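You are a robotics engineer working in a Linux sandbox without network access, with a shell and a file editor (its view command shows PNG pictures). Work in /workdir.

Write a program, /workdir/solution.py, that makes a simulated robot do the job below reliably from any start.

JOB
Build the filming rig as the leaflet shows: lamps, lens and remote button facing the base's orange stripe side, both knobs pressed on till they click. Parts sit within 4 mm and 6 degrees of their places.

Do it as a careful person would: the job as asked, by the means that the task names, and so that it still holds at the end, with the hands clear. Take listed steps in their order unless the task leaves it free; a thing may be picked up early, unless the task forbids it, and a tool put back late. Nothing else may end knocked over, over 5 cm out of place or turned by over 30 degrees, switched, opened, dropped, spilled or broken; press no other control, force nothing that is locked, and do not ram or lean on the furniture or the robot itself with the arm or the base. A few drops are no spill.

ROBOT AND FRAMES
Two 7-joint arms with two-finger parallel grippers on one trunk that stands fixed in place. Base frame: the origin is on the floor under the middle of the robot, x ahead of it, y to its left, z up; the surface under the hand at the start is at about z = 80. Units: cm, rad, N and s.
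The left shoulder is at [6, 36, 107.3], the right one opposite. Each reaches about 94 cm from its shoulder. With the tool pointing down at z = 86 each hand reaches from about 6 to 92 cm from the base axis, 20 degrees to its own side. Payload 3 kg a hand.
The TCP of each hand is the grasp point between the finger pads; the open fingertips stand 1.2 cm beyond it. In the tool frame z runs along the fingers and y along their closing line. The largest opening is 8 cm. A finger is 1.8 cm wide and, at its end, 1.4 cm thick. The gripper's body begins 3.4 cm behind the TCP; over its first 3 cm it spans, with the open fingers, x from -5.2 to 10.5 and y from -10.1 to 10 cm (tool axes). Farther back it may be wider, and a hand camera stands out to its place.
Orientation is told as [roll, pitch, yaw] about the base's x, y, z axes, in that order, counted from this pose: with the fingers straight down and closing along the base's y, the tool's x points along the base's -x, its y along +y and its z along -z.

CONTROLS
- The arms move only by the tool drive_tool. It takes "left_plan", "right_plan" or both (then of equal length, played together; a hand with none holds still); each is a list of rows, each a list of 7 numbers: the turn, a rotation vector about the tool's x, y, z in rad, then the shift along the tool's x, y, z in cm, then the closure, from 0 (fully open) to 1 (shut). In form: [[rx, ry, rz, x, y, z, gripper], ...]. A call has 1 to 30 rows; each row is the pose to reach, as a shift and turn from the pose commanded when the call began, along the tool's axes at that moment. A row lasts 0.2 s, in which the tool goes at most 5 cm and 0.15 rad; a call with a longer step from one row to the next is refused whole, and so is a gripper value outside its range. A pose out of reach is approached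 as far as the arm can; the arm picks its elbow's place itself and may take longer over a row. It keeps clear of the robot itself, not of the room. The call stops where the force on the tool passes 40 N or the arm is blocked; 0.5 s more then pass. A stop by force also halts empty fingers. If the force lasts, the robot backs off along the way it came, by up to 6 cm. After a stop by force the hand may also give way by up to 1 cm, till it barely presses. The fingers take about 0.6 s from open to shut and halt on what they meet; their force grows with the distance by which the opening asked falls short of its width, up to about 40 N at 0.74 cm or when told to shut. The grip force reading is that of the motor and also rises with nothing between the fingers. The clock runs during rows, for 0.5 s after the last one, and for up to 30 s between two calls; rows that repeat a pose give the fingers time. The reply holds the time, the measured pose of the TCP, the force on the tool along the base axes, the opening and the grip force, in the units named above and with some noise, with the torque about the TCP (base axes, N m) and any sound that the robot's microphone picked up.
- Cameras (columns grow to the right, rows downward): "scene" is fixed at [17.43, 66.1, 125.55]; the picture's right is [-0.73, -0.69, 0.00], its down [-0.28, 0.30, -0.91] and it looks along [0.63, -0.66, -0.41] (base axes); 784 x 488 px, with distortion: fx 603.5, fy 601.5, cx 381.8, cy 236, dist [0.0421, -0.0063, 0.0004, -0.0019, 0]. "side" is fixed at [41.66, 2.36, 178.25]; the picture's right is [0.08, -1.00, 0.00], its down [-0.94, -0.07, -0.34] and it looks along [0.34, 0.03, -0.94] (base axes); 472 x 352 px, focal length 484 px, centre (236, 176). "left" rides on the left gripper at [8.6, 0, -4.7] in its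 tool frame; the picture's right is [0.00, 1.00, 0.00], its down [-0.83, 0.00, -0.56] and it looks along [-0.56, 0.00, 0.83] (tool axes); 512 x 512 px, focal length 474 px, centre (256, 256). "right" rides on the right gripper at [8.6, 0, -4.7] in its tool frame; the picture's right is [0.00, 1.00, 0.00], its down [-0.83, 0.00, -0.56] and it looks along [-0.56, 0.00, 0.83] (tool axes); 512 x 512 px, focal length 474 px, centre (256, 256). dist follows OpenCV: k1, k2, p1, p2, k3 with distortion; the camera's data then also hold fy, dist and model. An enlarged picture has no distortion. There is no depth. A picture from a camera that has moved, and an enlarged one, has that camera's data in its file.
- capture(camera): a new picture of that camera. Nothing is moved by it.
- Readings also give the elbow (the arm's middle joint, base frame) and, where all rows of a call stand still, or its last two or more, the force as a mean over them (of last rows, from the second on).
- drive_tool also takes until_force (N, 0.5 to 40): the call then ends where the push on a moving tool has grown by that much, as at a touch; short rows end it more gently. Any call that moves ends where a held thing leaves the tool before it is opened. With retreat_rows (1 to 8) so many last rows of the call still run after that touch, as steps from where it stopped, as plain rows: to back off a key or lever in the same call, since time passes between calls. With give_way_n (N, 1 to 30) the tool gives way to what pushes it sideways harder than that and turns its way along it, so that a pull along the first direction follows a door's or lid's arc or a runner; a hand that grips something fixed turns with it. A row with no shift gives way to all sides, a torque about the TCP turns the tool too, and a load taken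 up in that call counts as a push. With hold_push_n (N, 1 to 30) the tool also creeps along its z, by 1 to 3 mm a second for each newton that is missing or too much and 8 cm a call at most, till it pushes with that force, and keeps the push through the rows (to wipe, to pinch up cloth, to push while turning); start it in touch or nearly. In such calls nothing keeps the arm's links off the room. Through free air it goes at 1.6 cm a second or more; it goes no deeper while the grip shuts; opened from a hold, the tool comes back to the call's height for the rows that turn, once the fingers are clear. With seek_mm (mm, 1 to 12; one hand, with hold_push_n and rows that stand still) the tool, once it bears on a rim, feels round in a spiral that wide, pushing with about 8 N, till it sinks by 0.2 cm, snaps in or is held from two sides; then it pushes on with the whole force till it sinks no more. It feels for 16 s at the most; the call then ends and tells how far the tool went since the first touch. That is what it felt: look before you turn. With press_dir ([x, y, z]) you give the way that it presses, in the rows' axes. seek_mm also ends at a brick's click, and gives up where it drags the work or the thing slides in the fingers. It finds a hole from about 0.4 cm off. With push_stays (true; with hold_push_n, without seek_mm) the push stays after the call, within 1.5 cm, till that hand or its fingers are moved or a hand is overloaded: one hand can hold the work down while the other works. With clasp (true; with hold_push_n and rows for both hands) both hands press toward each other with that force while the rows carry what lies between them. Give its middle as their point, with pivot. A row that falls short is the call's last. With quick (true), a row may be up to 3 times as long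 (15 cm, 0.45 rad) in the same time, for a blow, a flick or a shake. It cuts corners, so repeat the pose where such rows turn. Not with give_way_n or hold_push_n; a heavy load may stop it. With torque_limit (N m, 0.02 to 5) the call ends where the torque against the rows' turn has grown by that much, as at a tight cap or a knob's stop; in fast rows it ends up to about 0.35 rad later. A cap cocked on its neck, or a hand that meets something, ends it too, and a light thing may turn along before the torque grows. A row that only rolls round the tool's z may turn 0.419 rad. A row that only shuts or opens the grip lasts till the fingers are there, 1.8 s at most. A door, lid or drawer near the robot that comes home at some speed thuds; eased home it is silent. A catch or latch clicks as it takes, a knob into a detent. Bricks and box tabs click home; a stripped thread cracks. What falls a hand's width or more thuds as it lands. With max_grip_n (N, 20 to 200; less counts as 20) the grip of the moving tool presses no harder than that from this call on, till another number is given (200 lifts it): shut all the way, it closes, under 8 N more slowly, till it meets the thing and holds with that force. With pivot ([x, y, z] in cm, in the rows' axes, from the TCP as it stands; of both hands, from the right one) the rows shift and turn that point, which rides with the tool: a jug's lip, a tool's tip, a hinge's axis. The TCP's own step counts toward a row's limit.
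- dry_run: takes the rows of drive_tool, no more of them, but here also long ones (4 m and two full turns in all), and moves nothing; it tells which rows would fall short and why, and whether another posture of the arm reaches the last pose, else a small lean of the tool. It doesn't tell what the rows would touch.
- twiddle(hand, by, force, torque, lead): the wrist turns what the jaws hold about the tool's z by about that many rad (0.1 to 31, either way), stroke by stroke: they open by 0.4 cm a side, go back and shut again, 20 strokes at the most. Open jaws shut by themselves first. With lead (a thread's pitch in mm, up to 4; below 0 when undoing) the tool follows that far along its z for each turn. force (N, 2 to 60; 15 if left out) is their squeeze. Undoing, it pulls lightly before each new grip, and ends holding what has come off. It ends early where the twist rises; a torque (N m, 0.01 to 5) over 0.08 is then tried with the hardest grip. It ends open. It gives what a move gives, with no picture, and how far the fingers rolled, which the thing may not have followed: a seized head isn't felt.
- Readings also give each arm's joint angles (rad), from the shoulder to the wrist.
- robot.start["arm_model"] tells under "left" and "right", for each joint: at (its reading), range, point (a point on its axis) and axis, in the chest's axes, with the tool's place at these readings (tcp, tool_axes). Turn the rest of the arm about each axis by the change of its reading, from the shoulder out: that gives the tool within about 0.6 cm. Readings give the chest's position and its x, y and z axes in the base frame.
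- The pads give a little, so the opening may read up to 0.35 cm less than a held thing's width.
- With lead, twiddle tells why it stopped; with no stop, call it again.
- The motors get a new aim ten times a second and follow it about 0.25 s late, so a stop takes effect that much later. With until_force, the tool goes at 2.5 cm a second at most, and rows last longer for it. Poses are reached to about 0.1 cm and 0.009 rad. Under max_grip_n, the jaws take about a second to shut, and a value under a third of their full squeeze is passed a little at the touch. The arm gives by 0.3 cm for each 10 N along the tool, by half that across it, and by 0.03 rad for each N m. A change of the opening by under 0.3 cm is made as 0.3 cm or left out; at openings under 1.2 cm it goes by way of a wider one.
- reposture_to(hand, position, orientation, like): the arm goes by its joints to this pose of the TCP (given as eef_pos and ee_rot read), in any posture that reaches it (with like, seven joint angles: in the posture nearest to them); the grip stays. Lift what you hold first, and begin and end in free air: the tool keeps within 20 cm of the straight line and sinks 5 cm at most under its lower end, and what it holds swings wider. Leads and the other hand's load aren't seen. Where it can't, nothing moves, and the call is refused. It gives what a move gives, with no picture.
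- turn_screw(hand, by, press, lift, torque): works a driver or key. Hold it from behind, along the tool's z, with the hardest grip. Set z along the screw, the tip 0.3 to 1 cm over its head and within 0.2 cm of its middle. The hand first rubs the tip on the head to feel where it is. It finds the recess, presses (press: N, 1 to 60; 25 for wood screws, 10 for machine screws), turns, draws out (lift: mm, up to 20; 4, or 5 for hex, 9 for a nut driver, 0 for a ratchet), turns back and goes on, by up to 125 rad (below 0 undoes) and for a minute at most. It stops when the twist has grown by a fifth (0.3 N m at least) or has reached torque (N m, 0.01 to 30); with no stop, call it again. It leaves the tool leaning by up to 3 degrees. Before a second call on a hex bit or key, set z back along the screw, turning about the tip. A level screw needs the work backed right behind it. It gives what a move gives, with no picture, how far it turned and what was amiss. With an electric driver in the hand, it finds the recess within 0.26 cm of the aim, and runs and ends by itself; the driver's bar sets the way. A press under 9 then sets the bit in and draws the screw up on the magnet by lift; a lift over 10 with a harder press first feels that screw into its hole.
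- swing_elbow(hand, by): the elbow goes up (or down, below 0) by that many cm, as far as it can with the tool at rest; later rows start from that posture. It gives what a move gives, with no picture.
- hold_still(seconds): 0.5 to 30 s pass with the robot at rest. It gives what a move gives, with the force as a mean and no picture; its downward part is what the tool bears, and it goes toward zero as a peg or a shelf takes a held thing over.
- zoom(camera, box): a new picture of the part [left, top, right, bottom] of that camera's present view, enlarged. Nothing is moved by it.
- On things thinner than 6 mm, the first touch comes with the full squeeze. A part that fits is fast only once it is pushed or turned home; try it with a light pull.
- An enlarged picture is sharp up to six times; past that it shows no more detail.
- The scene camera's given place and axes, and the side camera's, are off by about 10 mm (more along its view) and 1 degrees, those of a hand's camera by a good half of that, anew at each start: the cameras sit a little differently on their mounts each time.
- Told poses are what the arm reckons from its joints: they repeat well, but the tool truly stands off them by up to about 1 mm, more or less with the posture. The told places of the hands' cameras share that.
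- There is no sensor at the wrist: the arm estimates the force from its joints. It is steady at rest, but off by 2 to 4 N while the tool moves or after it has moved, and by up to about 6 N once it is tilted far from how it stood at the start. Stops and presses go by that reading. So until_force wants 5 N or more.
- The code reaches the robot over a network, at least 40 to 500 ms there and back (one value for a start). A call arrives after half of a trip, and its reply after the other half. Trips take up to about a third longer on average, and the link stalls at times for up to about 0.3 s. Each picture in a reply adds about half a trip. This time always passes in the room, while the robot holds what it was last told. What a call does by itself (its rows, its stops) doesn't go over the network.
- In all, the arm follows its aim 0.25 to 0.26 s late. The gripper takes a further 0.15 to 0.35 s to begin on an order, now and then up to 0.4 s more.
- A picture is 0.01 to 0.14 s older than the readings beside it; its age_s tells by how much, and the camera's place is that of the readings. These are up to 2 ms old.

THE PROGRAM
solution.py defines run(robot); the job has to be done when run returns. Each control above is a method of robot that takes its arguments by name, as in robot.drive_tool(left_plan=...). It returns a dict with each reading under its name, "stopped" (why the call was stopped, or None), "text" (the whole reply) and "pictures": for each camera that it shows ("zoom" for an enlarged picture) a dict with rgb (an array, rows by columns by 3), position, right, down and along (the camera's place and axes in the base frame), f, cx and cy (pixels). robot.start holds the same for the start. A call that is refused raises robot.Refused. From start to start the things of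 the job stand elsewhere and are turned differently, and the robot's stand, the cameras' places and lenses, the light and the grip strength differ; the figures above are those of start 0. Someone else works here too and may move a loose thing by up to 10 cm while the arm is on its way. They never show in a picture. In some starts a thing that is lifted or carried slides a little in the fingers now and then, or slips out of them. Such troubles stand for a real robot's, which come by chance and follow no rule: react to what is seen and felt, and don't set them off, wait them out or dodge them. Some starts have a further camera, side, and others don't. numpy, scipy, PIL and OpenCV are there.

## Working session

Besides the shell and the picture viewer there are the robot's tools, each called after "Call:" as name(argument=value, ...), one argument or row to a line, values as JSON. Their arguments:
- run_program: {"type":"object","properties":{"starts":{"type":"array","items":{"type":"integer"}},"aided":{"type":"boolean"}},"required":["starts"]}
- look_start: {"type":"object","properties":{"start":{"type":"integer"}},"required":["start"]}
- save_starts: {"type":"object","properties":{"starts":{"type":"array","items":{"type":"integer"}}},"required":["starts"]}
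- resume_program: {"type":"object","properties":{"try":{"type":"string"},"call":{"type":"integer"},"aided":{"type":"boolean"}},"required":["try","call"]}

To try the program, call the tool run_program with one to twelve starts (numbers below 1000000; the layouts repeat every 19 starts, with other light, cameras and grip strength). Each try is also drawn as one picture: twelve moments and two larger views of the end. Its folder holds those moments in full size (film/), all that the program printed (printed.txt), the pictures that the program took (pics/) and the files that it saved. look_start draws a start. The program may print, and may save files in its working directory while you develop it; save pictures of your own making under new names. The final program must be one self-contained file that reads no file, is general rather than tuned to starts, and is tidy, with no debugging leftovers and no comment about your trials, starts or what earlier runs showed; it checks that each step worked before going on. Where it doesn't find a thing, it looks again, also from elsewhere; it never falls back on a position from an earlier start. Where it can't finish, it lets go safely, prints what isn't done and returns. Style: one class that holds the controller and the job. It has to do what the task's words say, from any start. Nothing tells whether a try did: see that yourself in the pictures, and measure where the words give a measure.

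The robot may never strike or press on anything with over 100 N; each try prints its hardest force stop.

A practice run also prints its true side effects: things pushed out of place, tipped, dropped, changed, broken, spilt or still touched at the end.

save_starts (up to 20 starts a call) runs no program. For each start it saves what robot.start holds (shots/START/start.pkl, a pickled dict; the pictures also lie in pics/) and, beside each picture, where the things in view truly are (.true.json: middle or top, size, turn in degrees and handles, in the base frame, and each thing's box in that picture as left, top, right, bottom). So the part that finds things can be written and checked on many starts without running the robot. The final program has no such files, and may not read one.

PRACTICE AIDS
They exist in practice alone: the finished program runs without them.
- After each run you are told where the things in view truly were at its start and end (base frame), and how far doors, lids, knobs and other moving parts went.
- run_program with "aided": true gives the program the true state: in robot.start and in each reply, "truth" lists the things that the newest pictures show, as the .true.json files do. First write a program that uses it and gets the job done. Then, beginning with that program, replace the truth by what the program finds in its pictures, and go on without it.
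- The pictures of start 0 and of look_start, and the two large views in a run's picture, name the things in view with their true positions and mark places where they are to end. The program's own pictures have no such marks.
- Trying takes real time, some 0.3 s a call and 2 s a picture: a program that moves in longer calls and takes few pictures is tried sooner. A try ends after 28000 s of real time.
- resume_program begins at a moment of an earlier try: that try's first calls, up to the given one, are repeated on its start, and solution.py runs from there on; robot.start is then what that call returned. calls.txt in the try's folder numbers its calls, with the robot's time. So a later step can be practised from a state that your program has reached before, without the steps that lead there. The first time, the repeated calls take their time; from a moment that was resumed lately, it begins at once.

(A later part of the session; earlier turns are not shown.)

```bash
cd /workdir; cat src/a_geometry.py src/b_shapes.py
```

```text
"""Builds the filming rig with two arms, guided by the hand cameras.

Every part is known by its shape. Its pose is found by fitting that shape's edges and colours to pictures. A search
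over grasps then picks a hand and a grip that reach both the part and its seat without touching anything else.
Units are cm, rad and N. A part's frame has its origin under its middle, z up, and its front toward -x.
"""
import itertools
import re
from types import SimpleNamespace as Record

import cv2
import numpy as np
from numpy.linalg import inv as inverse
from scipy.optimize import least_squares
from scipy.spatial.transform import Rotation

X, Y, Z = np.eye(3)
CORNERS = np.array(list(itertools.product((-1, 1), repeat=3)))


# ---------------------------------------------------------------- geometry

def frame(rotation=np.eye(3), position=(0, 0, 0)):
    """A 4 x 4 pose, or a stack of them."""
    out = np.zeros(np.broadcast_shapes(np.shape(rotation)[:-2], np.shape(position)[:-1]) + (4, 4))
    out[..., :3, :3], out[..., :3, 3], out[..., 3, 3] = rotation, position, 1
    return out


def shift(vector):
    return frame(position=vector)


def turn(vector):
    vector = np.asarray(vector, float)
    return frame(Rotation.from_rotvec(vector.reshape(-1, 3)).as_matrix().reshape(vector.shape + (3,)))


def apply(pose, points):
    return points @ np.swapaxes(pose[..., :3, :3], -1, -2) + (pose[..., None, :3, 3] if pose.ndim > 2 else pose[:3, 3])


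def nudge(pose, change):
    """Shifts a pose by change[:3] and turns it about its origin by change[3:], both along the outer axes."""
    return frame(turn(change[..., 3:6])[..., :3, :3] @ pose[..., :3, :3], pose[..., :3, 3] + change[..., :3])


def difference(pose, start):
    """The nudge that takes start to pose."""
    rotation = Rotation.from_matrix(pose[..., :3, :3] @ np.swapaxes(start[..., :3, :3], -1, -2))
    return np.concatenate([pose[..., :3, 3] - start[..., :3, 3], rotation.as_rotvec()], -1)


def close(pose, other, limit):
    """Are two poses within so many cm of each other, with a turn counted at an arm of 5 cm?"""
    return norm(norm((pose - other) * [3.5, 3.5, 3.5, 1])) < limit


def tipping(start, end):
    """The rotation vector that takes one direction to another the shortest way."""
    return unit(np.cross(start, end)) * np.arccos(np.clip(dot(start, end), -1, 1))[..., None]


def doubt(position, rotation, lever=(0, 0, 0)):
    """The covariance of a nudge, from its deviations; lever leads from the centre of turning to the origin."""
    root = np.diag(np.r_[np.broadcast_to(position, 3), np.broadcast_to(rotation, 3)]).astype(float)
    root[:3, 3:] = np.cross(root[3:, 3:], lever).T
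    return root @ root.T


def norm(v):
    return np.linalg.norm(v, axis=-1)


def unit(v):
    return v / (norm(v)[..., None] + 1e-12)


def dot(a, b):
    return (a * b).sum(-1)


def between(a, b, step):
    """The middles of equal stretches from a to b, each about step long."""
    count = max(1, round(np.linalg.norm(np.subtract(b, a)) / step))
    return a + np.multiply.outer((np.arange(count) + 0.5) / count, np.subtract(b, a))


# ---------------------------------------------------------------- shapes
# A piece lists edge samples (point, tangent, the two faces' normals, bevel radius), flank samples of round pieces
# (point on the axis, axis, radius, outward slope, side), skin samples (point, normal, colour) and a solid box.

RED, TEAL, YELLOW, BLUE, ORANGE, GOLD, PALE, SILVER, DARK, SLATE, CREAM, SHADE, LIGHT = range(13)
COLOUR_RANGES = np.array([  # from and to, of log(red / green), log(blue / green) and log(brightness / 100)
    [0.4, 1.3, -0.3, 0.3, -1, 1], [-1, -0.2, -0.25, 0.2, -1.2, 1], [0.03, 0.33, -1.6, -0.55, -0.6, 1],
    [-1, -0.25, 0.3, 0.9, -1, 1], [0.37, 0.9, -1.3, -0.35, -1, 1], [0, 0.33, -1, -0.35, -1.2, 1],
    [-0.14, 0.19, -0.3, 0.23, -0.25, 1], [-0.12, 0.17, -0.15, 0.2, -0.7, 1], [-0.17, 0.2, -0.15, 0.3, -3, -0.25],
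    [-0.17, 0.11, 0, 0.3, -3, 0.35], [-0.05, 0.22, -0.75, -0.22, -0.5, 1], [-9, 9, -9, 9, -3, -0.2],
    [-9, 9, -9, 9, 0.05, 2]])


def extent(*spans):
    """Middle and half size of a box; each span is (from, to) or a half size about zero."""
    low, high = np.array([(-s, s) if np.isscalar(s) else sorted(s) for s in spans], float).T
    return (low + high) / 2, (high - low) / 2


def line(a, b, normal, other=None, bevel=0.0, step=0.3):
    rest = np.r_[unit(np.subtract(b, a)), normal, normal if other is None else other, bevel]
    return [np.r_[p, rest] for p in between(a, b, max(step, norm(np.subtract(b, a)) / 30))]


def block(x, y, z, colour, bevel=0.04):
    middle, half = extent(x, y, z)
    inner, edges, skin = half - bevel, [], []
    for k, sign in itertools.product(range(3), (-1, 1)):
        along, a, b = np.roll(np.eye(3), -k, 0) * [[1], [sign], [1]]
        for side in (-b, b):
            centre = middle + (a + side) * inner
            edges += line(centre - along * inner, centre + along * inner, a, side, bevel)
        for p, q in itertools.product(*(between(-d * inner, d * inner, max(0.5, d @ half / 5)) for d in (along, b))):
            skin.append(np.r_[middle + a * half + p + q, a, colour])
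    return Record(edges=edges, flanks=[], skin=skin, solids=[np.r_[middle, half]])


def outline(x, y, z, normal):
    """The rim of a square hole or the border of a flat mark; the span along normal is a single level."""
    middle, half = extent(x, y, z)
    a, b = np.diag(half)[half > 0]
    corners = middle + np.array([a + b, a - b, -a - b, b - a, a + b])
    edges = sum((line(p, q, normal) for p, q in zip(corners, corners[1:])), [])
    return Record(edges=edges, flanks=[], skin=[], solids=[])


def lathe(profile, colour, at=(0, 0, 0), axis=Z, smooth=False):
    """A solid of revolution; the (radius, height) profile runs from its foot to its top."""
    profile = np.array([(0, profile[0][1]), *profile, (0, profile[-1][1])], float)
    normals = unit(np.diff(profile, axis=0))[:, ::-1] * [1, -1]
    count = int(np.clip(24 * profile[:, 0].max(), 12, 32))
    spokes = turn(np.outer(np.arange(count) * 2 * np.pi / count, axis))[:, :3, :3] @ Y
    edges, flanks, skin = [], [], []
    for (r, h), a, b in zip(profile[1:], normals, normals[1:]):
        edges += [np.r_[at + r * s + h * axis, np.cross(axis, s), a[0] * s + a[1] * axis, b[0] * s + b[1] * axis,
                        -1e-6 * smooth] for s in spokes]
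    for a, b, n in zip(profile, profile[1:], normals):
        skin += [np.r_[at + r * s + h * axis, n[0] * s + n[1] * axis, colour]
                 for r, h in between(a, b, 0.6) for s in spokes[::2] if norm(b - a) > 0.25]
        if n[0] > 0.3:
            flanks += [np.r_[at + h * axis, axis, r, n, side] for r, h in between(a, b, 0.3) for side in (-1, 1)]
    low, high = profile[[0, -1], 1]
    half = np.where(axis, (high - low) / 2, profile[:, 0].max())
    return Record(edges=edges, flanks=flanks, skin=skin, solids=[np.r_[at + axis * (low + high) / 2, half]])


def disc(radius, colour, at, axis):
    """A round mark: a button, or the mouth of a round hole."""
    return lathe([(radius, -0.02), (radius, 0.01)], colour, at, axis, smooth=True)


def spot(colour, at, normal):
    """A point of a face that tells it from the opposite face."""
    return Record(edges=[], flanks=[], skin=[np.r_[at, normal, colour]] * 8, solids=[])


def shape(*pieces):
    """Joins pieces, leaving out the seams between flush blocks; each sample gets the number of its solid."""
    edges, flanks, skin, solids = [], [], [], []
    for piece in pieces:
        solids += piece.solids
        for rows, more in ((edges, piece.edges), (flanks, piece.flanks), (skin, piece.skin)):
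            rows += [np.r_[row, len(solids) - 1] for row in more]
    edges, skin, solids = np.array(edges), np.array(skin), np.array(solids)
    a, b, bevel = edges[:, 6:9], edges[:, 9:12], edges[:, 12:13]
    past_a, past_b, past_both = (within(solids, edges[:, :3] + bevel * (a + b) + 0.05 * way)
                                 for way in (a - b, b - a, a + b))
    seam = (past_a | past_b) & ~past_both & (bevel[:, 0] > 0)
    return bounded(solids, edges=edges[~seam], flanks=np.reshape(flanks, (-1, 11)), skin=skin, aspects=None,
                   colour=np.bincount(np.int32(skin[:, 6])).argmax())


def within(solids, points):
    return (np.abs(points[..., None, :] - solids[:, :3]) < solids[:, 3:]).all(-1).any(-1)


def bounded(solids, **more):
    low, high = (solids[:, :3] - solids[:, 3:]).min(0), (solids[:, :3] + solids[:, 3:]).max(0)
    return Record(solids=solids, middle=(low + high) / 2, half=(high - low) / 2, **more)


def boxes(*spans):
    """A form that is only ever kept clear of."""
    return bounded(np.array([np.concatenate(extent(*span)) for span in spans]))


def level(z):
    return z, z


def fingertips(opening):
    """The fingers' ends, with the edges that the hand's own camera sees, in the tool's frame."""
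    pieces = []
    for side in (-1, 1):
        inside, seam, outside = side * (opening / 2 + np.array([0.25, 0.92, 1.43]))
        pad = block(0.9, (inside, seam), (-0.62, 0.9), DARK)
        shell = block(0.9, (seam, outside), (-0.62, 0.9), SILVER)
        ends = (([0.9, seam, -0.62], [0.9, seam, 0.9]), ([0.7, inside, 1.08], [0.7, seam, 1.08]),
                ([0.9, inside, -0.62], [0.9, seam, -0.62]))
        pad.edges = [row for a, b in ends for row in line(a, b, X, -X, step=0.1)]
        shell.edges = line([0.9, outside, -0.62], [0.9, outside, 0.6], X, -X, step=0.2)
        pieces += [pad, shell]
    return shape(*pieces)


def finger_boxes(narrow, wide):
    """The room that the fingers sweep between two openings, in the tool's frame."""
    return [(x, (side * (narrow / 2 + inner), side * (wide / 2 + outer)), z) for side in (-1, 1)
            for x, inner, outer, z in ((0.9, 0, 1.45, (-0.65, 0.9)), (0.7, 0, 1.45, (0.9, 1.15)),
                                       (1.05, 0.6, 2.6, (-3.4, -0.65)))]


def hand_form(narrow, wide):
    """The fingers, the gripper's body, its socket, the camera with its stalk, and the wrist."""
    return boxes(*finger_boxes(narrow, wide), (2.3, 10.1, (-5, -3.4)), (3.2, 10.1, (-10, -5)),
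                 ((-5.2, 0), 1.8, (-8.4, -3.6)), ((7.3, 11), 1.7, (-8.2, -4.2)), ((3, 9), 1, (-10, -6)),
                 (5.5, 5.5, (-15, -10)), (7, 7, (-27, -15)))


POST_SOCKETS = [(1.8, y) for y in (11, 0, -11)]
SHAPES = {
    'base': shape(
        block(5, 15, (0, 1.6), SLATE, 0.45), block((-5.02, -4.9), 2, (0.5, 1.17), ORANGE, 0),
        lathe([(1.35, 1.6), (1.35, 3.6)], SLATE, (-2.6, 5.6, 0)), disc(1.05, DARK, (-2.6, 5.6, 3.6), Z),
        block((-3.58, -1.62), (-7.5, -3.7), (1.5, 3.2), SLATE, 0.08),
        outline((-3.28, -1.92), (-7.18, -4.02), level(3.2), Z),
        *[piece for x, y in POST_SOCKETS for piece in (
            block((x - 1.3, x + 1.3), (y - 1.3, y + 1.3), (1.5, 4), SLATE, 0.1),
            outline((x - 0.857, x + 0.857), (y - 0.857, y + 0.857), level(4), Z))]),
    'mat': shape(block(13.75, 39.45, (-0.5, 0), PALE)),
    'narrow rack': shape(block(11.5, 2.4, (0, 2), SLATE)),
    'wide rack': shape(block(9.5, 3.4, (0, 2), SLATE)),
    'microphone': shape(
        lathe([(0.9, 0), (0.9, 4.5)], DARK), lathe([(0.9, 4.5), (0.9, 6.9), (0.75, 7.3)], SILVER)),
    'remote': shape(block(0.6, 1.5, (0, 5.2), PALE, 0.2), disc(0.75, RED, (-0.63, 0, 3.8), -X)),
    'windshield': shape(
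        lathe([(1.45, 0), (1.7, 0.4), (1.7, 2.8), (1.45, 3.6), (0.7, 4.1), (0.1, 4.2)], YELLOW, smooth=True),
        disc(1.05, SHADE, (0, 0, 0), -Z)),
    'short post': shape(block(0.79, 0.79, (0, 7), GOLD)),
    'long post': shape(block(0.79, 0.79, (0, 11), SILVER)),
    'cradle': shape(
        block(1.8, 3.1, (1.9, 3.5), DARK, 0.07), outline(1.5, 2.8, level(3.5), Z),
        block(1.29, 1.29, (0, 2), DARK, 0.08), outline(0.85, 0.85, level(0), -Z)),
    'camera': shape(
        block(1.39, 2.69, (0, 4.6), PALE, 0.33), disc(0.4, RED, (0, 1.4, 4.65), Z),
        lathe([(1.18, 1.39), (1.18, 2.18)], DARK, (0, -0.8, 3), -X), block((1.3, 1.41), 2.25, (1.62, 4.22), DARK, 0)),
    'lamp': shape(
        block(1.3, 2.8, (0, 6.2), PALE, 0.1), outline(0.85, 0.85, level(0), -Z),
        block((1.2, 3.35), 2.3, (0, 2.8), PALE), outline((1.3, 3.03), 1.95, level(2.8), Z),
        lathe([(0.3, 6.2), (0.3, 6.85), (0.2, 7)], SILVER, (0.1, 0, 0)),
        block((-2.05, -1.3), 2, (0, 0.37), PALE), block((-1.34, -1.25), 2.1, (0.8, 5.75), CREAM, 0),
        *[block(x, side * np.array(y), (0, 5.8), PALE)
          for side in (-1, 1) for x, y in (((-2.05, -1.3), (2.4, 2.8)), ((-2.05, -1.73), (2, 2.4)))]),
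    'battery': shape(block(0.8, 1.9, (0, 5.2), TEAL, 0.16), block(0.81, 1.91, (4.4, 4.8), PALE, 0)),
    'orange filter': shape(block(0.15, 2.34, (0, 5.6), ORANGE), block(0.15, 1.2, (5.5, 7.8), ORANGE)),
    'blue filter': shape(block(0.15, 2.34, (0, 5.6), BLUE), block(0.15, 1.2, (5.5, 7.8), BLUE)),
    'knob': shape(
        lathe([(0.9, 0), (0.9, 1.4), (0.8, 1.5)], RED), spot(LIGHT, 1.5 * Z, Z), disc(0.37, SHADE, (0, 0, 0), -Z)),
}


def hidden(points, eye, solids):
    """For each point and each box (middle, half size): does the box hide the point from eye?"""
    ray = (eye - points)[:, None] + 1e-9
    middle, width = (solids[:, :3] - points[:, None]) / ray, np.abs(solids[:, 3:] / ray)
    enter, leave = (middle - width).max(2), (middle + width).min(2)
    return (leave - np.maximum(enter, 0) > 0.001) & (enter < 1)


def in_sight(form, eye, rows, weights):
    """The rows (point first, solid's number last) that weigh and that no other solid of the form hides."""
    rows, weights = rows[weights > 0.02], weights[weights > 0.02]
    clear = ~(hidden(rows[:, :3], eye, form.solids) & (rows[:, -1:] != np.arange(len(form.solids)))).any(1)
    return np.c_[rows[clear, :-1], weights[clear]]


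def edges_seen(form, eye):
    """Rows of point, tangent and weight for the outlines and creases that show from eye."""
    e, f = form.edges, form.flanks
    point, a, b, bevel = e[:, :3], e[:, 6:9], e[:, 9:12], e[:, 12]
    fa, fb = dot(eye - point, a) - bevel, dot(eye - point, b) - bevel
    border = fa * fb < 0
    normal = unit(np.where(border[:, None], a * np.abs(fb)[:, None] + b * np.abs(fa)[:, None], a + b))
    crease = (fa > 0) * (bevel >= 0) * np.where(dot(a, b) > 0.99, 1, 0.5) / (1 + (180 * bevel / norm(eye - point)) ** 2)
    axis, (radius, outward, upward, side) = f[:, 3:6], f[:, 6:10].T[..., None]
    height = dot(eye - f[:, :3], axis)[:, None]
    across = eye - f[:, :3] - height * axis
    cos = (radius - upward * height / outward) / (norm(across)[:, None] + 1e-9)
    spoke = cos * unit(across) + side * np.sqrt(np.clip(1 - cos ** 2, 0, 1)) * np.cross(axis, unit(across))
    rows = np.r_[np.c_[point + normal * bevel[:, None], e[:, 3:6], e[:, -1]],
                 np.c_[f[:, :3] + spoke * radius, axis * outward - spoke * upward, f[:, -1]]]
    return in_sight(form, eye, rows, np.r_[np.where(border, 1, crease), np.abs(cos[:, 0]) < 0.95])


def skin_seen(form, eye):
    """Rows of point, colour and weight for the faces that show from eye."""
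    facing = dot(unit(eye - form.skin[:, :3]), form.skin[:, 3:6])
    return in_sight(form, eye, form.skin[:, [0, 1, 2, 6, 7]], facing * (facing > 0.2))
```

```bash
cd /workdir; cat src/c_vision.py src/d_plan.py
```

```text
# ---------------------------------------------------------------- vision

RANDOM = np.random.default_rng(0)
OUTLOOKS = unit(RANDOM.standard_normal((300, 3)))
RESTS = turn(np.pi / 2 * np.array([0 * X, X, -X, Y, -Y, 2 * X]))
UPRIGHT, FLAT, ASKEW = RESTS[:1], RESTS[[0, 0, *range(6)]], frame(Rotation.random(500, 0).as_matrix())
ANY_LIE = [(0, FLAT), (1.8, FLAT), (0, ASKEW), (1.5, ASKEW)]
DRIFT = doubt(0.04, 0.002)


def edge_maps(gx, gy, grain):
    """A gradient with its strength, and the distance to its ridges for each of eight directions."""
    size = np.hypot(gx, gy)
    dx, dy = (np.take_along_axis(g, size.argmax(2)[..., None], 2)[..., 0] for g in (gx, gy))
    ridges = cv2.Canny(*(np.int16(100 * g) for g in (dx, dy)), 300 * grain + 70, 450 * grain + 100, L2gradient=True)
    heading = np.arctan2(dx, -dy) * 8 / np.pi
    distance = [cv2.distanceTransform(np.uint8((ridges == 0) | (np.abs((heading - k + 4) % 8 - 4) > 1.1)),
                                      cv2.DIST_L2, 3) for k in range(8)]
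    return dict(gx=gx, gy=gy, grain=grain, strength=size.max(2), distance=np.array(distance))


def picture_from(data):
    """Prepares a picture: its edges, without fine ruled lines and soft shading, and its likeness to each colour."""
    soft = cv2.GaussianBlur(data['rgb'].astype(np.float32), (0, 0), 0.8)
    unruled = np.sqrt(np.minimum(cv2.morphologyEx(soft, cv2.MORPH_CLOSE, np.ones((5, 5))), 1.13 * soft) + 20)
    slope = np.array([cv2.Sobel(unruled, cv2.CV_32F, *order, scale=2.75) for order in ((1, 0), (0, 1))])
    shading = np.array([cv2.GaussianBlur(g, (0, 0), 4) for g in slope])
    gx, gy = slope * np.clip(1 - (slope * shading).sum(0) / ((slope ** 2).sum(0) + 1e-6), 0, 1)
    red, green, blue = np.log(soft + 8).transpose(2, 0, 1)
    hue = np.array([red - green, blue - green, np.log(soft.max(2) / 100 + 0.08)])
    leeway = np.float32([0.05, 0.07, 0.2])[:, None, None]
    colours = [1 / (1 + (((hue - np.clip(hue, bounds[::2], bounds[1::2])) / leeway) ** 2).sum(0))
               for bounds in np.float32(COLOUR_RANGES)[..., None, None]]
    framed = np.pad(np.ones(np.subtract(red.shape, 8), bool), 4)
    return Record(**edge_maps(gx, gy, float(np.median(np.hypot(gx, gy).max(2)))), colours=np.array(colours),
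                  brightness=soft.max(2), framed=framed, free=framed, fingers=[], f=data['f'],
                  lens=np.array([[data['f'], 0, data['cx'] - 0.5], [0, data['f'], data['cy'] - 0.5], Z]))


def project(picture, points):
    """Pixels and depths of points in the robot's frame."""
    rays = apply(inverse(picture.camera), points) @ picture.lens.T
    depth = np.maximum(rays[:, 2], 0.1)
    return rays[:, :2] / depth[:, None], depth


def cell(picture, column, row):
    """The index of a pixel in the flattened picture; what lies outside lands on the border, out of the frame."""
    height, width = picture.free.shape
    return np.int32(np.clip(row + 0.5, 0, height - 1)) * width + np.int32(np.clip(column + 0.5, 0, width - 1))


def shown(picture, points, others=()):
    """Which points does the picture show, given the other things that may stand in between?"""
    clear = picture.framed.take(cell(picture, *project(picture, points)[0].T))
    eye, target = picture.camera[:3, 3], points.mean(0) if len(points) else 0 * X
    for other in (*picture.fingers, *others):
        local = inverse(other.pose)
        aside = norm(np.cross(apply(other.pose, other.form.middle) - eye, unit(target - eye)))
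        if clear.any() and aside < norm(other.form.half) + norm(points - target).max():
            clear[clear] = ~hidden(apply(local, points[clear]), apply(local, eye), other.form.solids).any(1)
    return clear


def steps_across(picture, points, tangents, reach):
    """Looks across edge samples, within reach, for the strongest steps in brightness or colour.

    Gives how each sample's offset grows as it is moved, the pixels to a cm, and the steps' offsets and strengths.
    """
    pixels, depth = project(picture, points)
    along = unit(project(picture, points + 0.01 * tangents)[0] - pixels)
    normal, scale = along[:, ::-1] * [1, -1], picture.f / depth
    span = int(np.clip(reach * np.median(scale), 3, 40)) + 1
    grid = pixels[:, None] + np.arange(-span, span + 1)[:, None] * normal[:, None]
    grids = [np.float32(grid + k * along[:, None]) for k in (-1.5, 0, 1.5)]
    gx, gy = (sum(cv2.remap(g, at, None, cv2.INTER_LINEAR) for at in grids) / 3 for g in (picture.gx, picture.gy))
    nx, ny = normal.T[:, :, None, None]
    step, aslant = norm(gx * nx + gy * ny), norm(gx * ny - gy * nx)
    before, middle, after = step[:, :-2], step[:, 1:-1], step[:, 2:]
    peak = np.maximum(middle - 2 * aslant[:, 1:-1] - 1.5 * picture.grain, 0) * (middle > before) * (middle >= after)
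    offset = np.arange(1 - span, span) + 0.5 * (before - after) / np.minimum(before - 2 * middle + after, -1e-6)
    best = np.argsort(-peak, 1)[:, :5]
    peak, offset = np.take_along_axis(peak, best, 1), np.take_along_axis(offset, best, 1)
    push = np.c_[normal, dot(normal, picture.lens[:2, 2] - pixels) / picture.f] @ picture.camera[:3, :3].T
    return push, scale, np.where(peak > 0, offset, 0) / scale[:, None], peak / (peak + 2)


def fit(picture, form, pose, belief, others=(), reaches=(0.15, 0.08, 0.05)):
    """Draws a pose onto the picture's edges, held by the belief's pose and covariance. None if too little shows.

    A seventh unknown lets the form swell a little, so that its apparent size isn't trusted beyond its known size.
    """
    stiffness = np.diag(np.r_[np.zeros(6), (norm(form.half) / 0.02) ** 2])
    stiffness[:6, :6] = inverse(belief.cov)
    for reach in reaches:
        rows = edges_seen(form, apply(inverse(pose), picture.camera[:3, 3]))
        whole, rows = rows[:, 6].sum(), rows[shown(picture, apply(pose, rows[:, :3]), others)]
        if len(rows) < 10:
            return None
        arm, tangents, outward = np.array([rows[:, :3], rows[:, 3:6], rows[:, :3] - form.middle]) @ pose[:3, :3].T
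        push, scale, offsets, strengths = steps_across(picture, arm + pose[:3, 3], tangents, 1.5 * reach)
        slopes = np.c_[push, np.cross(arm, push), dot(outward, push)]
        strain, change = np.r_[difference(pose, belief.pose), 0], np.zeros(7)
        for tightness in (1, 0.85, 0.7, 0.6, 0.5):
            width = np.maximum(reach * tightness, 1.4 / scale)[:, None]
            votes = strengths / (1 + (2 * (offsets - (slopes @ change)[:, None]) / width) ** 2) ** 2
            best = np.arange(len(rows)), votes.argmax(1)
            weights = votes[best] * rows[:, 6] / (0.03 ** 2 + (0.7 / scale) ** 2)
            information = slopes.T @ (slopes * weights[:, None]) + stiffness
            change = np.linalg.solve(information, slopes.T @ (weights * offsets[best]) - stiffness @ strain)
        pose = nudge(pose, change)
    misses = (offsets - (slopes @ change)[:, None]) / np.maximum(0.06, 1.3 / scale)[:, None]
    edge = np.average((np.minimum(2 * strengths, 1) / (1 + misses ** 4)).max(1), weights=rows[:, 6])
    quality, strain = edge * colour_match(picture, form, pose, others), difference(pose, belief.pose)
    surprise, seen = strain @ stiffness[:6, :6] @ strain, rows[:, 6].sum()
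    return Record(form=form, pose=pose, cov=inverse(information)[:6, :6], share=seen / whole, quality=quality,
                  surprise=surprise, evidence=seen * (quality - 0.3) - 0.3 * surprise)


def colour_match(picture, form, pose, others):
    """How well the faces in view have their colours, from 0.1 to 1; small marks weigh more than their area.

    Glare is excused in part, and so is a paler sheen on a thing that shows its main colour elsewhere.
    """
    skin = skin_seen(form, apply(inverse(pose), picture.camera[:3, 3]))
    skin = skin[shown(picture, apply(pose, skin[:, :3]), others)]
    colours, cells = np.int32(skin[:, 3]), cell(picture, *project(picture, apply(pose, skin[:, :3]))[0].T)
    weights = skin[:, 4] / (np.bincount(colours, skin[:, 4])[colours] + 3) ** 0.3
    match, brightness = picture.colours.take(colours * picture.free.size + cells), picture.brightness.take(cells)
    sheen = min(1.5 * (match @ weights) / (weights.sum() + 0.4), 0.55) * (colours == form.colour) * (form.colour < PALE)
    excuse = np.where(brightness > 215, 0.7, sheen * (brightness > 125))
    return 0.1 + 0.9 * (np.maximum(match, excuse) @ weights + 0.2) / (weights.sum() + 0.4)


def aspects(form):
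    """For each outlook: 40 edge points, the same a little along their edges, and 20 skin points; and their colours."""
    def thinned(rows, count):
        total = np.cumsum(rows[:, -1]) / rows[:, -1].sum()
        return rows[np.searchsorted(total, (np.arange(count) + 0.5) / count)]

    if form.aspects is None:
        eyes = form.middle + 30 * OUTLOOKS
        edges = np.array([thinned(edges_seen(form, eye), 40) for eye in eyes])
        skin = np.array([thinned(skin_seen(form, eye), 20) for eye in eyes])
        points = np.concatenate([edges[..., :3], edges[..., :3] + 0.05 * edges[..., 3:6], skin[..., :3]], 1)
        form.aspects = np.float32(np.insert(points, 3, 1, 2).transpose(0, 2, 1).copy()), np.int32(skin[..., 3])
    return form.aspects


def likeness(picture, form, poses, slack):
    """A quick score, from 0 to 1, of how well each pose matches the picture to within slack (cm)."""
    if len(poses) > 1000:
        return np.concatenate([likeness(picture, form, half, slack) for half in np.array_split(poses, 2)])
    points, colours = aspects(form)
    relative = inverse(picture.camera) @ poses
    outlook = (np.float32(inverse(relative)[:, :3, 3] - form.middle) @ np.float32(OUTLOOKS.T)).argmax(1)
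    column, row, depth = (np.float32(picture.lens @ relative[:, :3]) @ points[outlook]).transpose(1, 0, 2)
    depth = np.maximum(depth, 1)
    column, row = column / depth, row / depth
    cells = cell(picture, column, row)
    free = picture.free.take(cells)
    heading = np.int32(np.arctan2(row[:, 40:80] - row[:, :40], column[:, 40:80] - column[:, :40]) * 8 / np.pi + 8.5) & 7
    miss = picture.distance.take(heading * picture.free.size + cells[:, :40]) / (1 + slack * picture.f / depth[:, :40])
    colour = picture.colours.take(colours[outlook] * picture.free.size + cells[:, 80:])
    return (np.where(free[:, :40], 1 / (1 + miss * miss), 0.35).mean(1)
            * (0.2 + 0.8 * np.where(free[:, 80:], colour, 0.5).mean(1)))


def distinct(form, poses, scores, count, gap):
    """The best poses, none within gap of a better one."""
    marks, scores, chosen = apply(poses, form.middle + np.diag(form.half)), np.array(scores), []
    while len(chosen) < count and scores.max() > 0:
        chosen.append(scores.argmax())
        scores[norm(marks - marks[chosen[-1]]).max(1) < gap] = 0
    return poses[chosen]


def home_in(pictures, form, poses, step, count):
    """Climbs from the likeliest poses by random nudges of covariance step. Returns the distinct tops, best first."""
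    poses = distinct(form, poses, sum(likeness(p, form, poses, 0.25) for p in pictures), count, 0.4)
    for size, slack in ((1, 0.2), (0.7, 0.14), (0.45, 0.1), (0.25, 0.05)):
        changes = size * RANDOM.standard_normal((len(poses), 70, 6)) @ np.linalg.cholesky(step).T
        changes[:, 0] = 0
        trials = nudge(poses[:, None], changes)
        scores = sum(likeness(p, form, trials.reshape(-1, 4, 4), slack) for p in pictures).reshape(len(poses), -1)
        poses = trials[np.arange(len(poses)), scores.argmax(1)]
    return distinct(form, poses, scores.max(1), count, 0.15)


def observe(picture, form, belief, others=()):
    """The best fit of a form near where it is believed to be, or None if too little of that place shows."""
    first = fit(picture, form, belief.pose, belief, others, (0.3, 0.15, 0.08, 0.05))
    if first is None:
        return None
    poses = nudge(belief.pose, 1.3 * RANDOM.standard_normal((1500, 6)) @ np.linalg.cholesky(belief.cov).T)
    fits = [fit(picture, form, pose, belief, others) for pose in home_in([picture], form, poses, belief.cov / 6, 8)[:3]]
    return max([first] + [found for found in fits if found and found.surprise < 20], key=lambda found: found.evidence)


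def better(best, found):
    """The found fit where it is clearly better than the best so far, else that one."""
    if not found or found.share < 0.15 or found.evidence < best.evidence:
        return best
    margin = 0.14 - 0.4 * np.clip(found.share - best.share, 0, 0.3)
    return found if found.quality > max(best.quality + margin, 0.5) else best


def inside(thing, points):
    return within(thing.form.solids, apply(inverse(thing.pose), points))


def resting(form, picture, pixels, floor, rests):
    """Poses of the form in one of the rests on the floor (z), randomly turned, with its middle on these pixels."""
    count = len(pixels)
    rays = np.c_[pixels, np.ones(count)] @ (picture.camera[:3, :3] @ inverse(picture.lens)).T
    rest = rests[RANDOM.integers(len(rests), size=count)]
    drop = floor + np.abs(rest[:, 2, :3]) @ form.half - picture.camera[2, 3]
    middles = picture.camera[:3, 3] + rays * (drop / np.minimum(rays[:, 2], -0.2))[:, None]
    return shift(middles) @ turn(np.outer(RANDOM.uniform(0, 2 * np.pi, count), Z)) @ rest @ shift(-form.middle)


def silhouette(picture, pose, solids):
    """Which pixels do these boxes cover?"""
    mask = np.zeros(picture.free.shape, np.uint8)
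    for solid in solids:
        pixels, depth = project(picture, apply(pose, solid[:3] + solid[3:] * CORNERS))
        if depth.min() > 1:
            cv2.fillConvexPoly(mask, cv2.convexHull(np.int32(pixels + 0.5)), 1)
    return mask > 0


def unexplained(picture, others):
    """The picture with its colours faded where it shows a part that is already known."""
    known = np.zeros_like(picture.free)
    for other in others:
        if other.form.half.max() < 8:
            known |= silhouette(picture, other.pose, other.form.solids)
    return Record(**{**vars(picture), 'colours': picture.colours * np.float32(1 - 0.7 * known)})


def backdrop(picture, parts):
    """Where a picture was taken from, and how strong its edges are apart from these parts."""
    covered = np.any([silhouette(picture, part.pose, part.form.solids + np.r_[0 * X, [0.3] * 3]) for part in parts], 0)
    strength = cv2.dilate(np.maximum(picture.strength - 2 * picture.grain, 0) * ~covered, np.ones((5, 5)))
    return Record(strength=strength, camera=picture.camera, lens=picture.lens, hand=picture.hand, tool=picture.tool,
                  opening=picture.opening)


def changes(picture, old, floor):
    """The picture with those edges faded that an older backdrop, taken from the same place, has too."""
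    now, then = (p.lens @ (inverse(p.camera) @ shift(floor * Z))[:3, [0, 1, 3]] for p in (picture, old))
    before = cv2.warpPerspective(old.strength, now @ inverse(then), old.strength.shape[::-1])
    fresh = np.clip(1 - 1.3 * before / (picture.strength + 1e-6), 0, 1)[..., None]
    return Record(**{**vars(picture), **edge_maps(picture.gx * fresh, picture.gy * fresh, picture.grain)})
< truncated lines 255-267 >
...), []
    while len(seeds) < 16 and scores.max(initial=0) > 0.2:
        seeds.append(scores.argmax())
        scores *= np.where(norm(middles - middles[seeds[-1]]) < 2, 0.85, 1)
        scores[seeds] = 0
    if not seeds:
        return []
    poses = home_in([picture], form, poses[seeds], stride(form), 16)
    return [Record(middle=apply(pose, form.middle), score=score, picture=picture)
            for pose, score in zip(poses, likeness(picture, form, poses, 0.1))]


def stride(form):
    return doubt((0.3, 0.3, 0.2), (0.05, 0.05, 0.35 / norm(form.half[:2])), -form.middle)


def confirm(pictures, form, pose, others):
    """Refines a guess through all pictures, and sums up how well those that ought to show it bear it out."""
    place = Record(form=form, pose=pose, cov=doubt(0.25, 0.06, -form.middle), evidence=0, quality=0)
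    shares = 0.2
    for picture in pictures:
        found = fit(picture, form, place.pose, place, others, (0.25, 0.12, 0.06))
        if found and found.share > 0.2:
            place.evidence += found.evidence
            place.quality += (found.quality - place.quality) * found.share / (shares + found.share)
            shares += found.share
            if found.quality > 0.35:
                place.pose, place.cov = found.pose, found.cov + DRIFT
    return place


def turned(form, angle):
    """Turns either way about each axis of the form's main solid; half turns may leave it looking much the same."""
    axes = np.r_[np.eye(3), -np.eye(3)][:3 if angle == np.pi else 6]
    return shift(form.solids[0, :3]) @ turn(angle * axes) @ shift(-form.solids[0, :3])


def best_of(pictures, form, poses, others, angle):
    """The best of these poses, or of the turns of that one by this angle."""
    def best(guesses):
        return max((confirm(pictures, form, pose, others) for pose in guesses), key=lambda place: place.evidence)

    pose = best(poses).pose
    return best([pose, *pose @ turned(form, angle)])


def search(pictures, form, floor, others, rests, allowed=lambda middles: middles[:, 0] > 0):
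    """Places where the pictures may show the form, best first, leaving aside the other things."""
    pictures = [unexplained(picture, others) for picture in pictures]
    spots = sorted((spot for p in pictures for spot in leads(p, form, floor, rests, allowed)), key=lambda s: -s.score)
    tried, places = [], []
    for spot in spots:
        if len(places) < 6 and spot.score > 0.65 * spots[0].score and all(norm(spot.middle - t) > 1.2 for t in tried):
            pixel, depth = project(spot.picture, spot.middle[None])
            pixels = pixel + RANDOM.standard_normal((4000, 2)) * max(0.6, form.half.max() / 8) * spot.picture.f / depth
            views = [p for p in pictures if p.free.take(cell(p, *project(p, spot.middle[None])[0].T))]
            poses = resting(form, spot.picture, pixels, floor, rests)
            poses = home_in(views or [spot.picture], form, poses, stride(form), 16)
            places.append(best_of(pictures, form, poses[:2], others, np.pi))
            tried += [spot.middle, apply(places[-1].pose, form.middle)]
    places.sort(key=lambda place: -place.evidence)
    if places and rests is not UPRIGHT:
        places[0] = best_of(pictures, form, [places[0].pose], others, 0.17)
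    return places


# ---------------------------------------------------------------- the parts' handling and the leaflet's steps

def handling(turns, *grips, racked=False, either_end=False, squeeze=None):
    """turns: in how many yaws the part is the same. A grip is (closing axis, width, offsets across, heights)."""
    return Record(turns=turns, grips=grips, racked=racked, either_end=either_end, squeeze=squeeze)


ROUND = 12
FILTER = handling(2, (X, 0.3, (0, 0.8, -0.8), (7.9, 7.5)), (Y, 2.4, (0, 0.3, -0.3, 1.13, -1.13), (7.2, 7.5, 6.8)),
                  racked=True)
PARTS = {
    'battery': handling(2, (Y, 3.8, (0.35, -0.35, 0.7, -0.7), (4.3, 4.6)), (X, 1.6, (0,), (4.2,))),
    'knob': handling(ROUND, (Y, 1.8, (0, 0.62, -0.62), (1.45, 1.7, 0.9))),
    'windshield': handling(ROUND, (Y, 3.4, (0,), (3.3,)), squeeze=0.52),
    'blue filter': FILTER,
    'orange filter': FILTER,
    'lamp': handling(1, (Y, 5.6, (0,), (5,)), (X, 2.6, (0, 1.2, -1.2), (5, 5.8))),
    'cradle': handling(2, (Y, 6.2, (0,), (3, 3.4, 3.8)), (X, 3.6, (0, 1.5, -1.5), (3, 3.4, 3.8))),
    'camera': handling(1, (Y, 5.38, (0, 0.3, -0.3), (3.4,)), (X, 2.78, (-1.55,), (3.7,))),
    'long post': handling(4, (Y, 1.58, (0, 0.7, -0.7), (9.3,)), racked=True, either_end=True),
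    'short post': handling(4, (Y, 1.58, (0, 0.7, -0.7), (5.9, 6.6)), racked=True, either_end=True),
    'remote': handling(1, (Y, 3, (0, 0.88, -0.88), (4.2,)), racked=True),
    'microphone': handling(ROUND, (Y, 1.8, (0, 0.62, -0.62), (5.9,)), racked=True),
}


def joint(name, kind, parent, seat, depth, rise=0, aside=0, clicks=False):
    """A part's seat is its origin in its parent's frame, and depth is how far it slides in.

    Where it has to pass down beside the parent, it does so from rise over its seat, and so far aside along x.
    """
    return Record(name=name, kind=kind, parent=parent, seat=shift(seat), depth=depth, rise=rise or depth + 1,
                  aside=aside, clicks=clicks)


STEPS = [
    joint('microphone', 'microphone', 'base', (-2.6, 5.6, 1.6), 2),
    joint('remote', 'remote', 'base', (-2.6, -5.6, 1.6), 1.6),
    joint('windshield', 'windshield', 'microphone', (0, 0, 4.5), 2.8),
    joint('right post', 'long post', 'base', (1.8, -11, 1.6), 2.4),
    joint('short post', 'short post', 'base', (1.8, 0, 1.6), 2.4),
    joint('left post', 'long post', 'base', (1.8, 11, 1.6), 2.4),
    joint('cradle', 'cradle', 'short post', (0, 0, 5.2), 1.8),
    joint('camera', 'camera', 'cradle', (0, 0, 2.27), 1.23),
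    joint('right lamp', 'lamp', 'right post', (0, 0, 8.8), 2.2),
    joint('left lamp', 'lamp', 'left post', (0, 0, 8.8), 2.2),
    joint('right battery', 'battery', 'right lamp', (2.165, 0, 0.4), 2.4, rise=6.5, aside=0.5),
    joint('left battery', 'battery', 'left lamp', (2.165, 0, 0.4), 2.4, rise=6.5, aside=0.5),
    joint('orange filter', 'orange filter', 'left lamp', (-1.53, 0, 0.38), 5.8),
    joint('blue filter', 'blue filter', 'right lamp', (-1.53, 0, 0.38), 5.8),
    joint('right knob', 'knob', 'right lamp', (0.1, 0, 6.2), 0.8, clicks=True),
    joint('left knob', 'knob', 'left lamp', (0.1, 0, 6.2), 0.8, clicks=True),
]


# ---------------------------------------------------------------- reach and clearance

DOWN = frame(np.diag([-1, 1, -1]))
SLACK = np.repeat([0.06, 0.005], 3)
LEANS = np.radians([0, 7, 15, 24, 34, 45, 56, 66, 78, 90, 112, 124, 135, 146, 180])
LEANS = np.r_[LEANS, -LEANS[1:-1]]


def surroundings(mat):
    """The table under the mat, the leaflet that leans behind it, and the wall."""
    return [Record(form=boxes(spans), pose=mat @ pose) for pose, spans in (
        (np.eye(4), (80, 120, (-9, -0.5))), (shift(17 * X) @ turn(0.4 * Y), ((0, 9), 28, (0, 32))),
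        (shift(27 * X), ((0, 9), 120, (0, 90))))]


def clearance(poses, form, things, enough=2.5):
    """For each pose of a form, its least gap to the things, up to enough; not above 0 where they collide."""
    def near(offsets, spans):
        return np.nonzero((np.abs(offsets) - spans).max(-1) < enough)

    gaps, rotations, mine = np.full(len(poses), enough), poses[:, :3, :3], form.solids
    centres, spans = apply(poses, mine[:, :3]), mine[:, 3:] @ np.abs(rotations).transpose(0, 2, 1)
    for thing in things:
        theirs, their_axes = thing.form.solids, thing.pose[:3, :3]
        which, box = near(centres - apply(thing.pose, thing.form.middle), spans + np.abs(their_axes) @ thing.form.half)
        offsets = apply(inverse(thing.pose), centres[which, box])[:, None] - theirs[:, :3]
        own = rotations[which].transpose(0, 2, 1) @ their_axes
        pair, other = near(offsets, mine[box, None, 3:] @ np.abs(own) + theirs[:, 3:])
        own = own[pair]
        axes = np.concatenate([own, 0 * own + np.eye(3), *(unit(np.cross(own, axis)) for axis in (X, Y, Z))], 1)
        apart = (np.abs(axes @ offsets[pair, other, :, None]) - np.abs(axes) @ theirs[other, 3:, None]
                 - np.abs(axes @ own.transpose(0, 2, 1)) @ mine[box[pair], 3:, None])
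        np.minimum.at(gaps, which[pair], apart.max((1, 2), initial=-9))
    return gaps


def spare_reach(hand, tools):
    """How much farther the arm could stretch at these poses of the tool."""
    approach = tools[..., :3, 2]
    wrist = tools[..., :3, 3] - 20.7 * approach - hand.shoulder
    return 71.9 - np.hypot(dot(wrist, approach), norm(np.cross(wrist, approach)) - 8.8)


def within_reach(hand, tools, spare=0.8):
    """The poses, drawn toward the shoulder as far as is needed."""
    for _ in range(3):
        inward = unit((hand.shoulder - tools[..., :3, 3]) * [1, 1, 0])
        tools = shift(inward * np.maximum(spare - spare_reach(hand, tools), 0)[..., None]) @ tools
    return tools


def bearing(hand, tools):
    """The tool's lean from straight down (a rotation vector), its yaw, and how far that is from mid wrist range."""
    approach, outward = tools[..., :3, 2], tools[..., :3, 3] - 20.7 * tools[..., :3, 2] - hand.shoulder
    lean = tipping(-Z, approach)
    upright = turn(-lean) @ tools
    middle = np.arctan2(outward[..., 1], outward[..., 0]) - hand.side * np.pi / 4
    wound = (np.arctan2(-upright[..., 1, 0], -upright[..., 0, 0]) - middle + np.pi) % (2 * np.pi) - np.pi
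    return lean, middle + wound, wound


def path(hand, stops, pace=4.6, spin=0.125):
    """Poses from the first stop through the others, pace and spin apart at most, keeping the wrist in its range."""
    lean, yaw, _ = bearing(hand, np.array(stops))
    knots = np.c_[np.array(stops)[:, :3, 3], lean, yaw]
    legs = np.diff(knots, axis=0)
    turns = np.hypot(norm(legs[:, 3:6]), legs[:, 6]) + norm(legs[:, 3:6]) * np.minimum(np.abs(legs[:, 6]), 0.3)
    counts = np.ceil(np.maximum(norm(legs[:, :3]) / pace, turns / spin) + 1e-6).astype(int)
    rows = np.concatenate([np.linspace(a, b, n + 1)[1:] for a, b, n in zip(knots, knots[1:], counts)])
    return shift(rows[:, :3]) @ turn(rows[:, 3:6]) @ turn(np.outer(rows[:, 6], Z)) @ DOWN


def raised(pose, height):
    return shift(np.multiply.outer(height, Z)) @ pose


def symmetries(kind):
    yaws = turn(np.outer(np.arange(PARTS[kind].turns) * 2 * np.pi / PARTS[kind].turns, Z))
    middle = SHAPES[kind].middle
    over = shift(middle) @ turn(np.pi * X) @ shift(-middle)
    return np.r_[yaws, over @ yaws] if PARTS[kind].either_end else yaws


def nearest_alike(kind, pose, wanted):
    """The same part in the same place, its frame turned as near to wanted as its symmetry allows."""
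    if PARTS[kind].turns == ROUND:
        across = inverse(pose) @ wanted
        return pose @ turn(Z * np.arctan2(across[1, 0] - across[0, 1], across[0, 0] + across[1, 1]))
    alike = pose @ symmetries(kind)
    return alike[norm(difference(alike, wanted)[:, 3:]).argmin()]


def way_to_hold(kind, axis, width, poses, costs):
    """Keeps those poses of the tool, in the part's frame, at which the pads bear on the part and nothing else does."""
    part = Record(form=SHAPES[kind], pose=np.eye(4))
    pads = apply(poses, np.array([[x, 0, z] for x in (-0.5, 0, 0.5) for z in (-0.3, 0.2, 0.7, 1.1)]))
    bearing_on = (inside(part, pads + (width / 2 - 0.1) * axis) & inside(part, pads - (width / 2 - 0.1) * axis)).sum(1)
    fits = (clearance(poses, hand_form(width + 0.4, width + 1), [part]) > 0.1) & (bearing_on > 1)
    return Record(width=width, poses=poses[fits], costs=(costs + 2 / (bearing_on + 0.1))[fits])


def grasps(kind):
    """The usual ways to hold a part: for each grip its width, and the tool's poses on the part with their costs."""
    for rank, (axis, width, offsets, heights) in enumerate(PARTS[kind].grips):
        poses, costs = [], []
        for offset, height, lean, closing in itertools.product(offsets, heights, LEANS, (axis, -axis)):
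            level = height if abs(lean) < 1.6 else 2 * SHAPES[kind].middle[2] - height
            poses.append(shift(offset * np.cross(axis, Z) + level * Z) @ turn(lean * axis)
                         @ frame(np.c_[np.cross(Z, closing), closing, -Z]))
            costs.append(0.4 * rank + 0.6 * abs(offset) + 0.6 * abs(height - heights[0]))
        yield way_to_hold(kind, axis, width, np.array(poses), costs)


def odd_grasps(kind):
    """Ways to hold a part anywhere and from any side, for when it lies where the usual ones fail."""
    form, turns = SHAPES[kind], PARTS[kind].turns
    ends = [turn(roll * Z) @ shift(-back * Z) for roll in (0, np.pi) for back in (0, 0.6 if turns == ROUND else 0.9)]
    for (middle, half), k in itertools.product(form.solids[:2].reshape(-1, 2, 3), range(turns > 2, 3)):
        across, axis, approach = np.roll(np.eye(3), 1 - k, 0)
        reach = np.maximum(half - 0.4, 0) * (1 - axis) * (Z if turns == ROUND else 1)
        points = middle + list(itertools.product(*(np.linspace(-r, r, 1 + 2 * int(r / 2 + 0.9)) for r in reach)))
        spins = turn(np.outer(np.arange(24) * np.pi / 12, axis)) @ frame(np.c_[across, axis, approach])
        poses = (shift(points)[:, None, None] @ spins[:, None] @ ends).reshape(-1, 4, 4)
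        if half.min() > 0.1 and half[k] < 3.3:
            yield way_to_hold(kind, axis, 2 * half[k], poses, 2 + 0.3 * norm(poses[:, :3, 3] - form.middle))


def efforts(hands, places, way, wanted, obstacles, rise, lean_cost):
    """The cost, by hand, place and grasp, of holding a part there and of lifting it by rise; infinite if it can't.

    wanted tells, by hand and grasp, which are worth the reckoning.
    """
    chosen = wanted.any(0)
    tools = (places[:, None] @ way.poses[chosen]).reshape(-1, 4, 4)
    costs = np.zeros((len(hands), len(tools)))
    for cost, hand, worth in zip(costs, hands, np.tile(wanted[:, chosen], len(places))):
        spare = np.minimum(spare_reach(hand, tools), spare_reach(hand, raised(tools, rise)))
        lean, _, wound = bearing(hand, tools)
        cost += (lean_cost * dot(lean, lean) + 0.7 * np.exp(np.minimum(1 - spare, 5)) + (wound / 2.3) ** 8
                 + 0.1 * np.abs(wound - hand.side * np.pi / 4) + 2 * sum(close(tools, p, 1.5) for p in hand.failures))
        cost[(spare < 0.4) | (norm(lean) > 1.65) | (np.abs(wound) > 2.7) | ~worth] = np.inf
    gaps, form = np.where(np.isfinite(costs).any(0), 1.5, -1), hand_form(way.width, way.width + 1.2)
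    for swept in (tools, tools @ shift(-2 * Z), tools @ shift(-4.5 * Z), raised(tools, rise)):
        able = gaps > -0.15
        gaps[able] = np.minimum(gaps[able], clearance(swept[able], form, obstacles, 1.5))
    totals = np.full((len(hands), len(places), len(chosen)), np.inf)
    costs += np.where(gaps > -0.15, 0.2 / np.maximum(gaps, 0.1) + 50 * np.maximum(0.11 - gaps, 0), np.inf)
    totals[..., chosen] = costs.reshape(len(hands), len(places), -1)
    return totals
```

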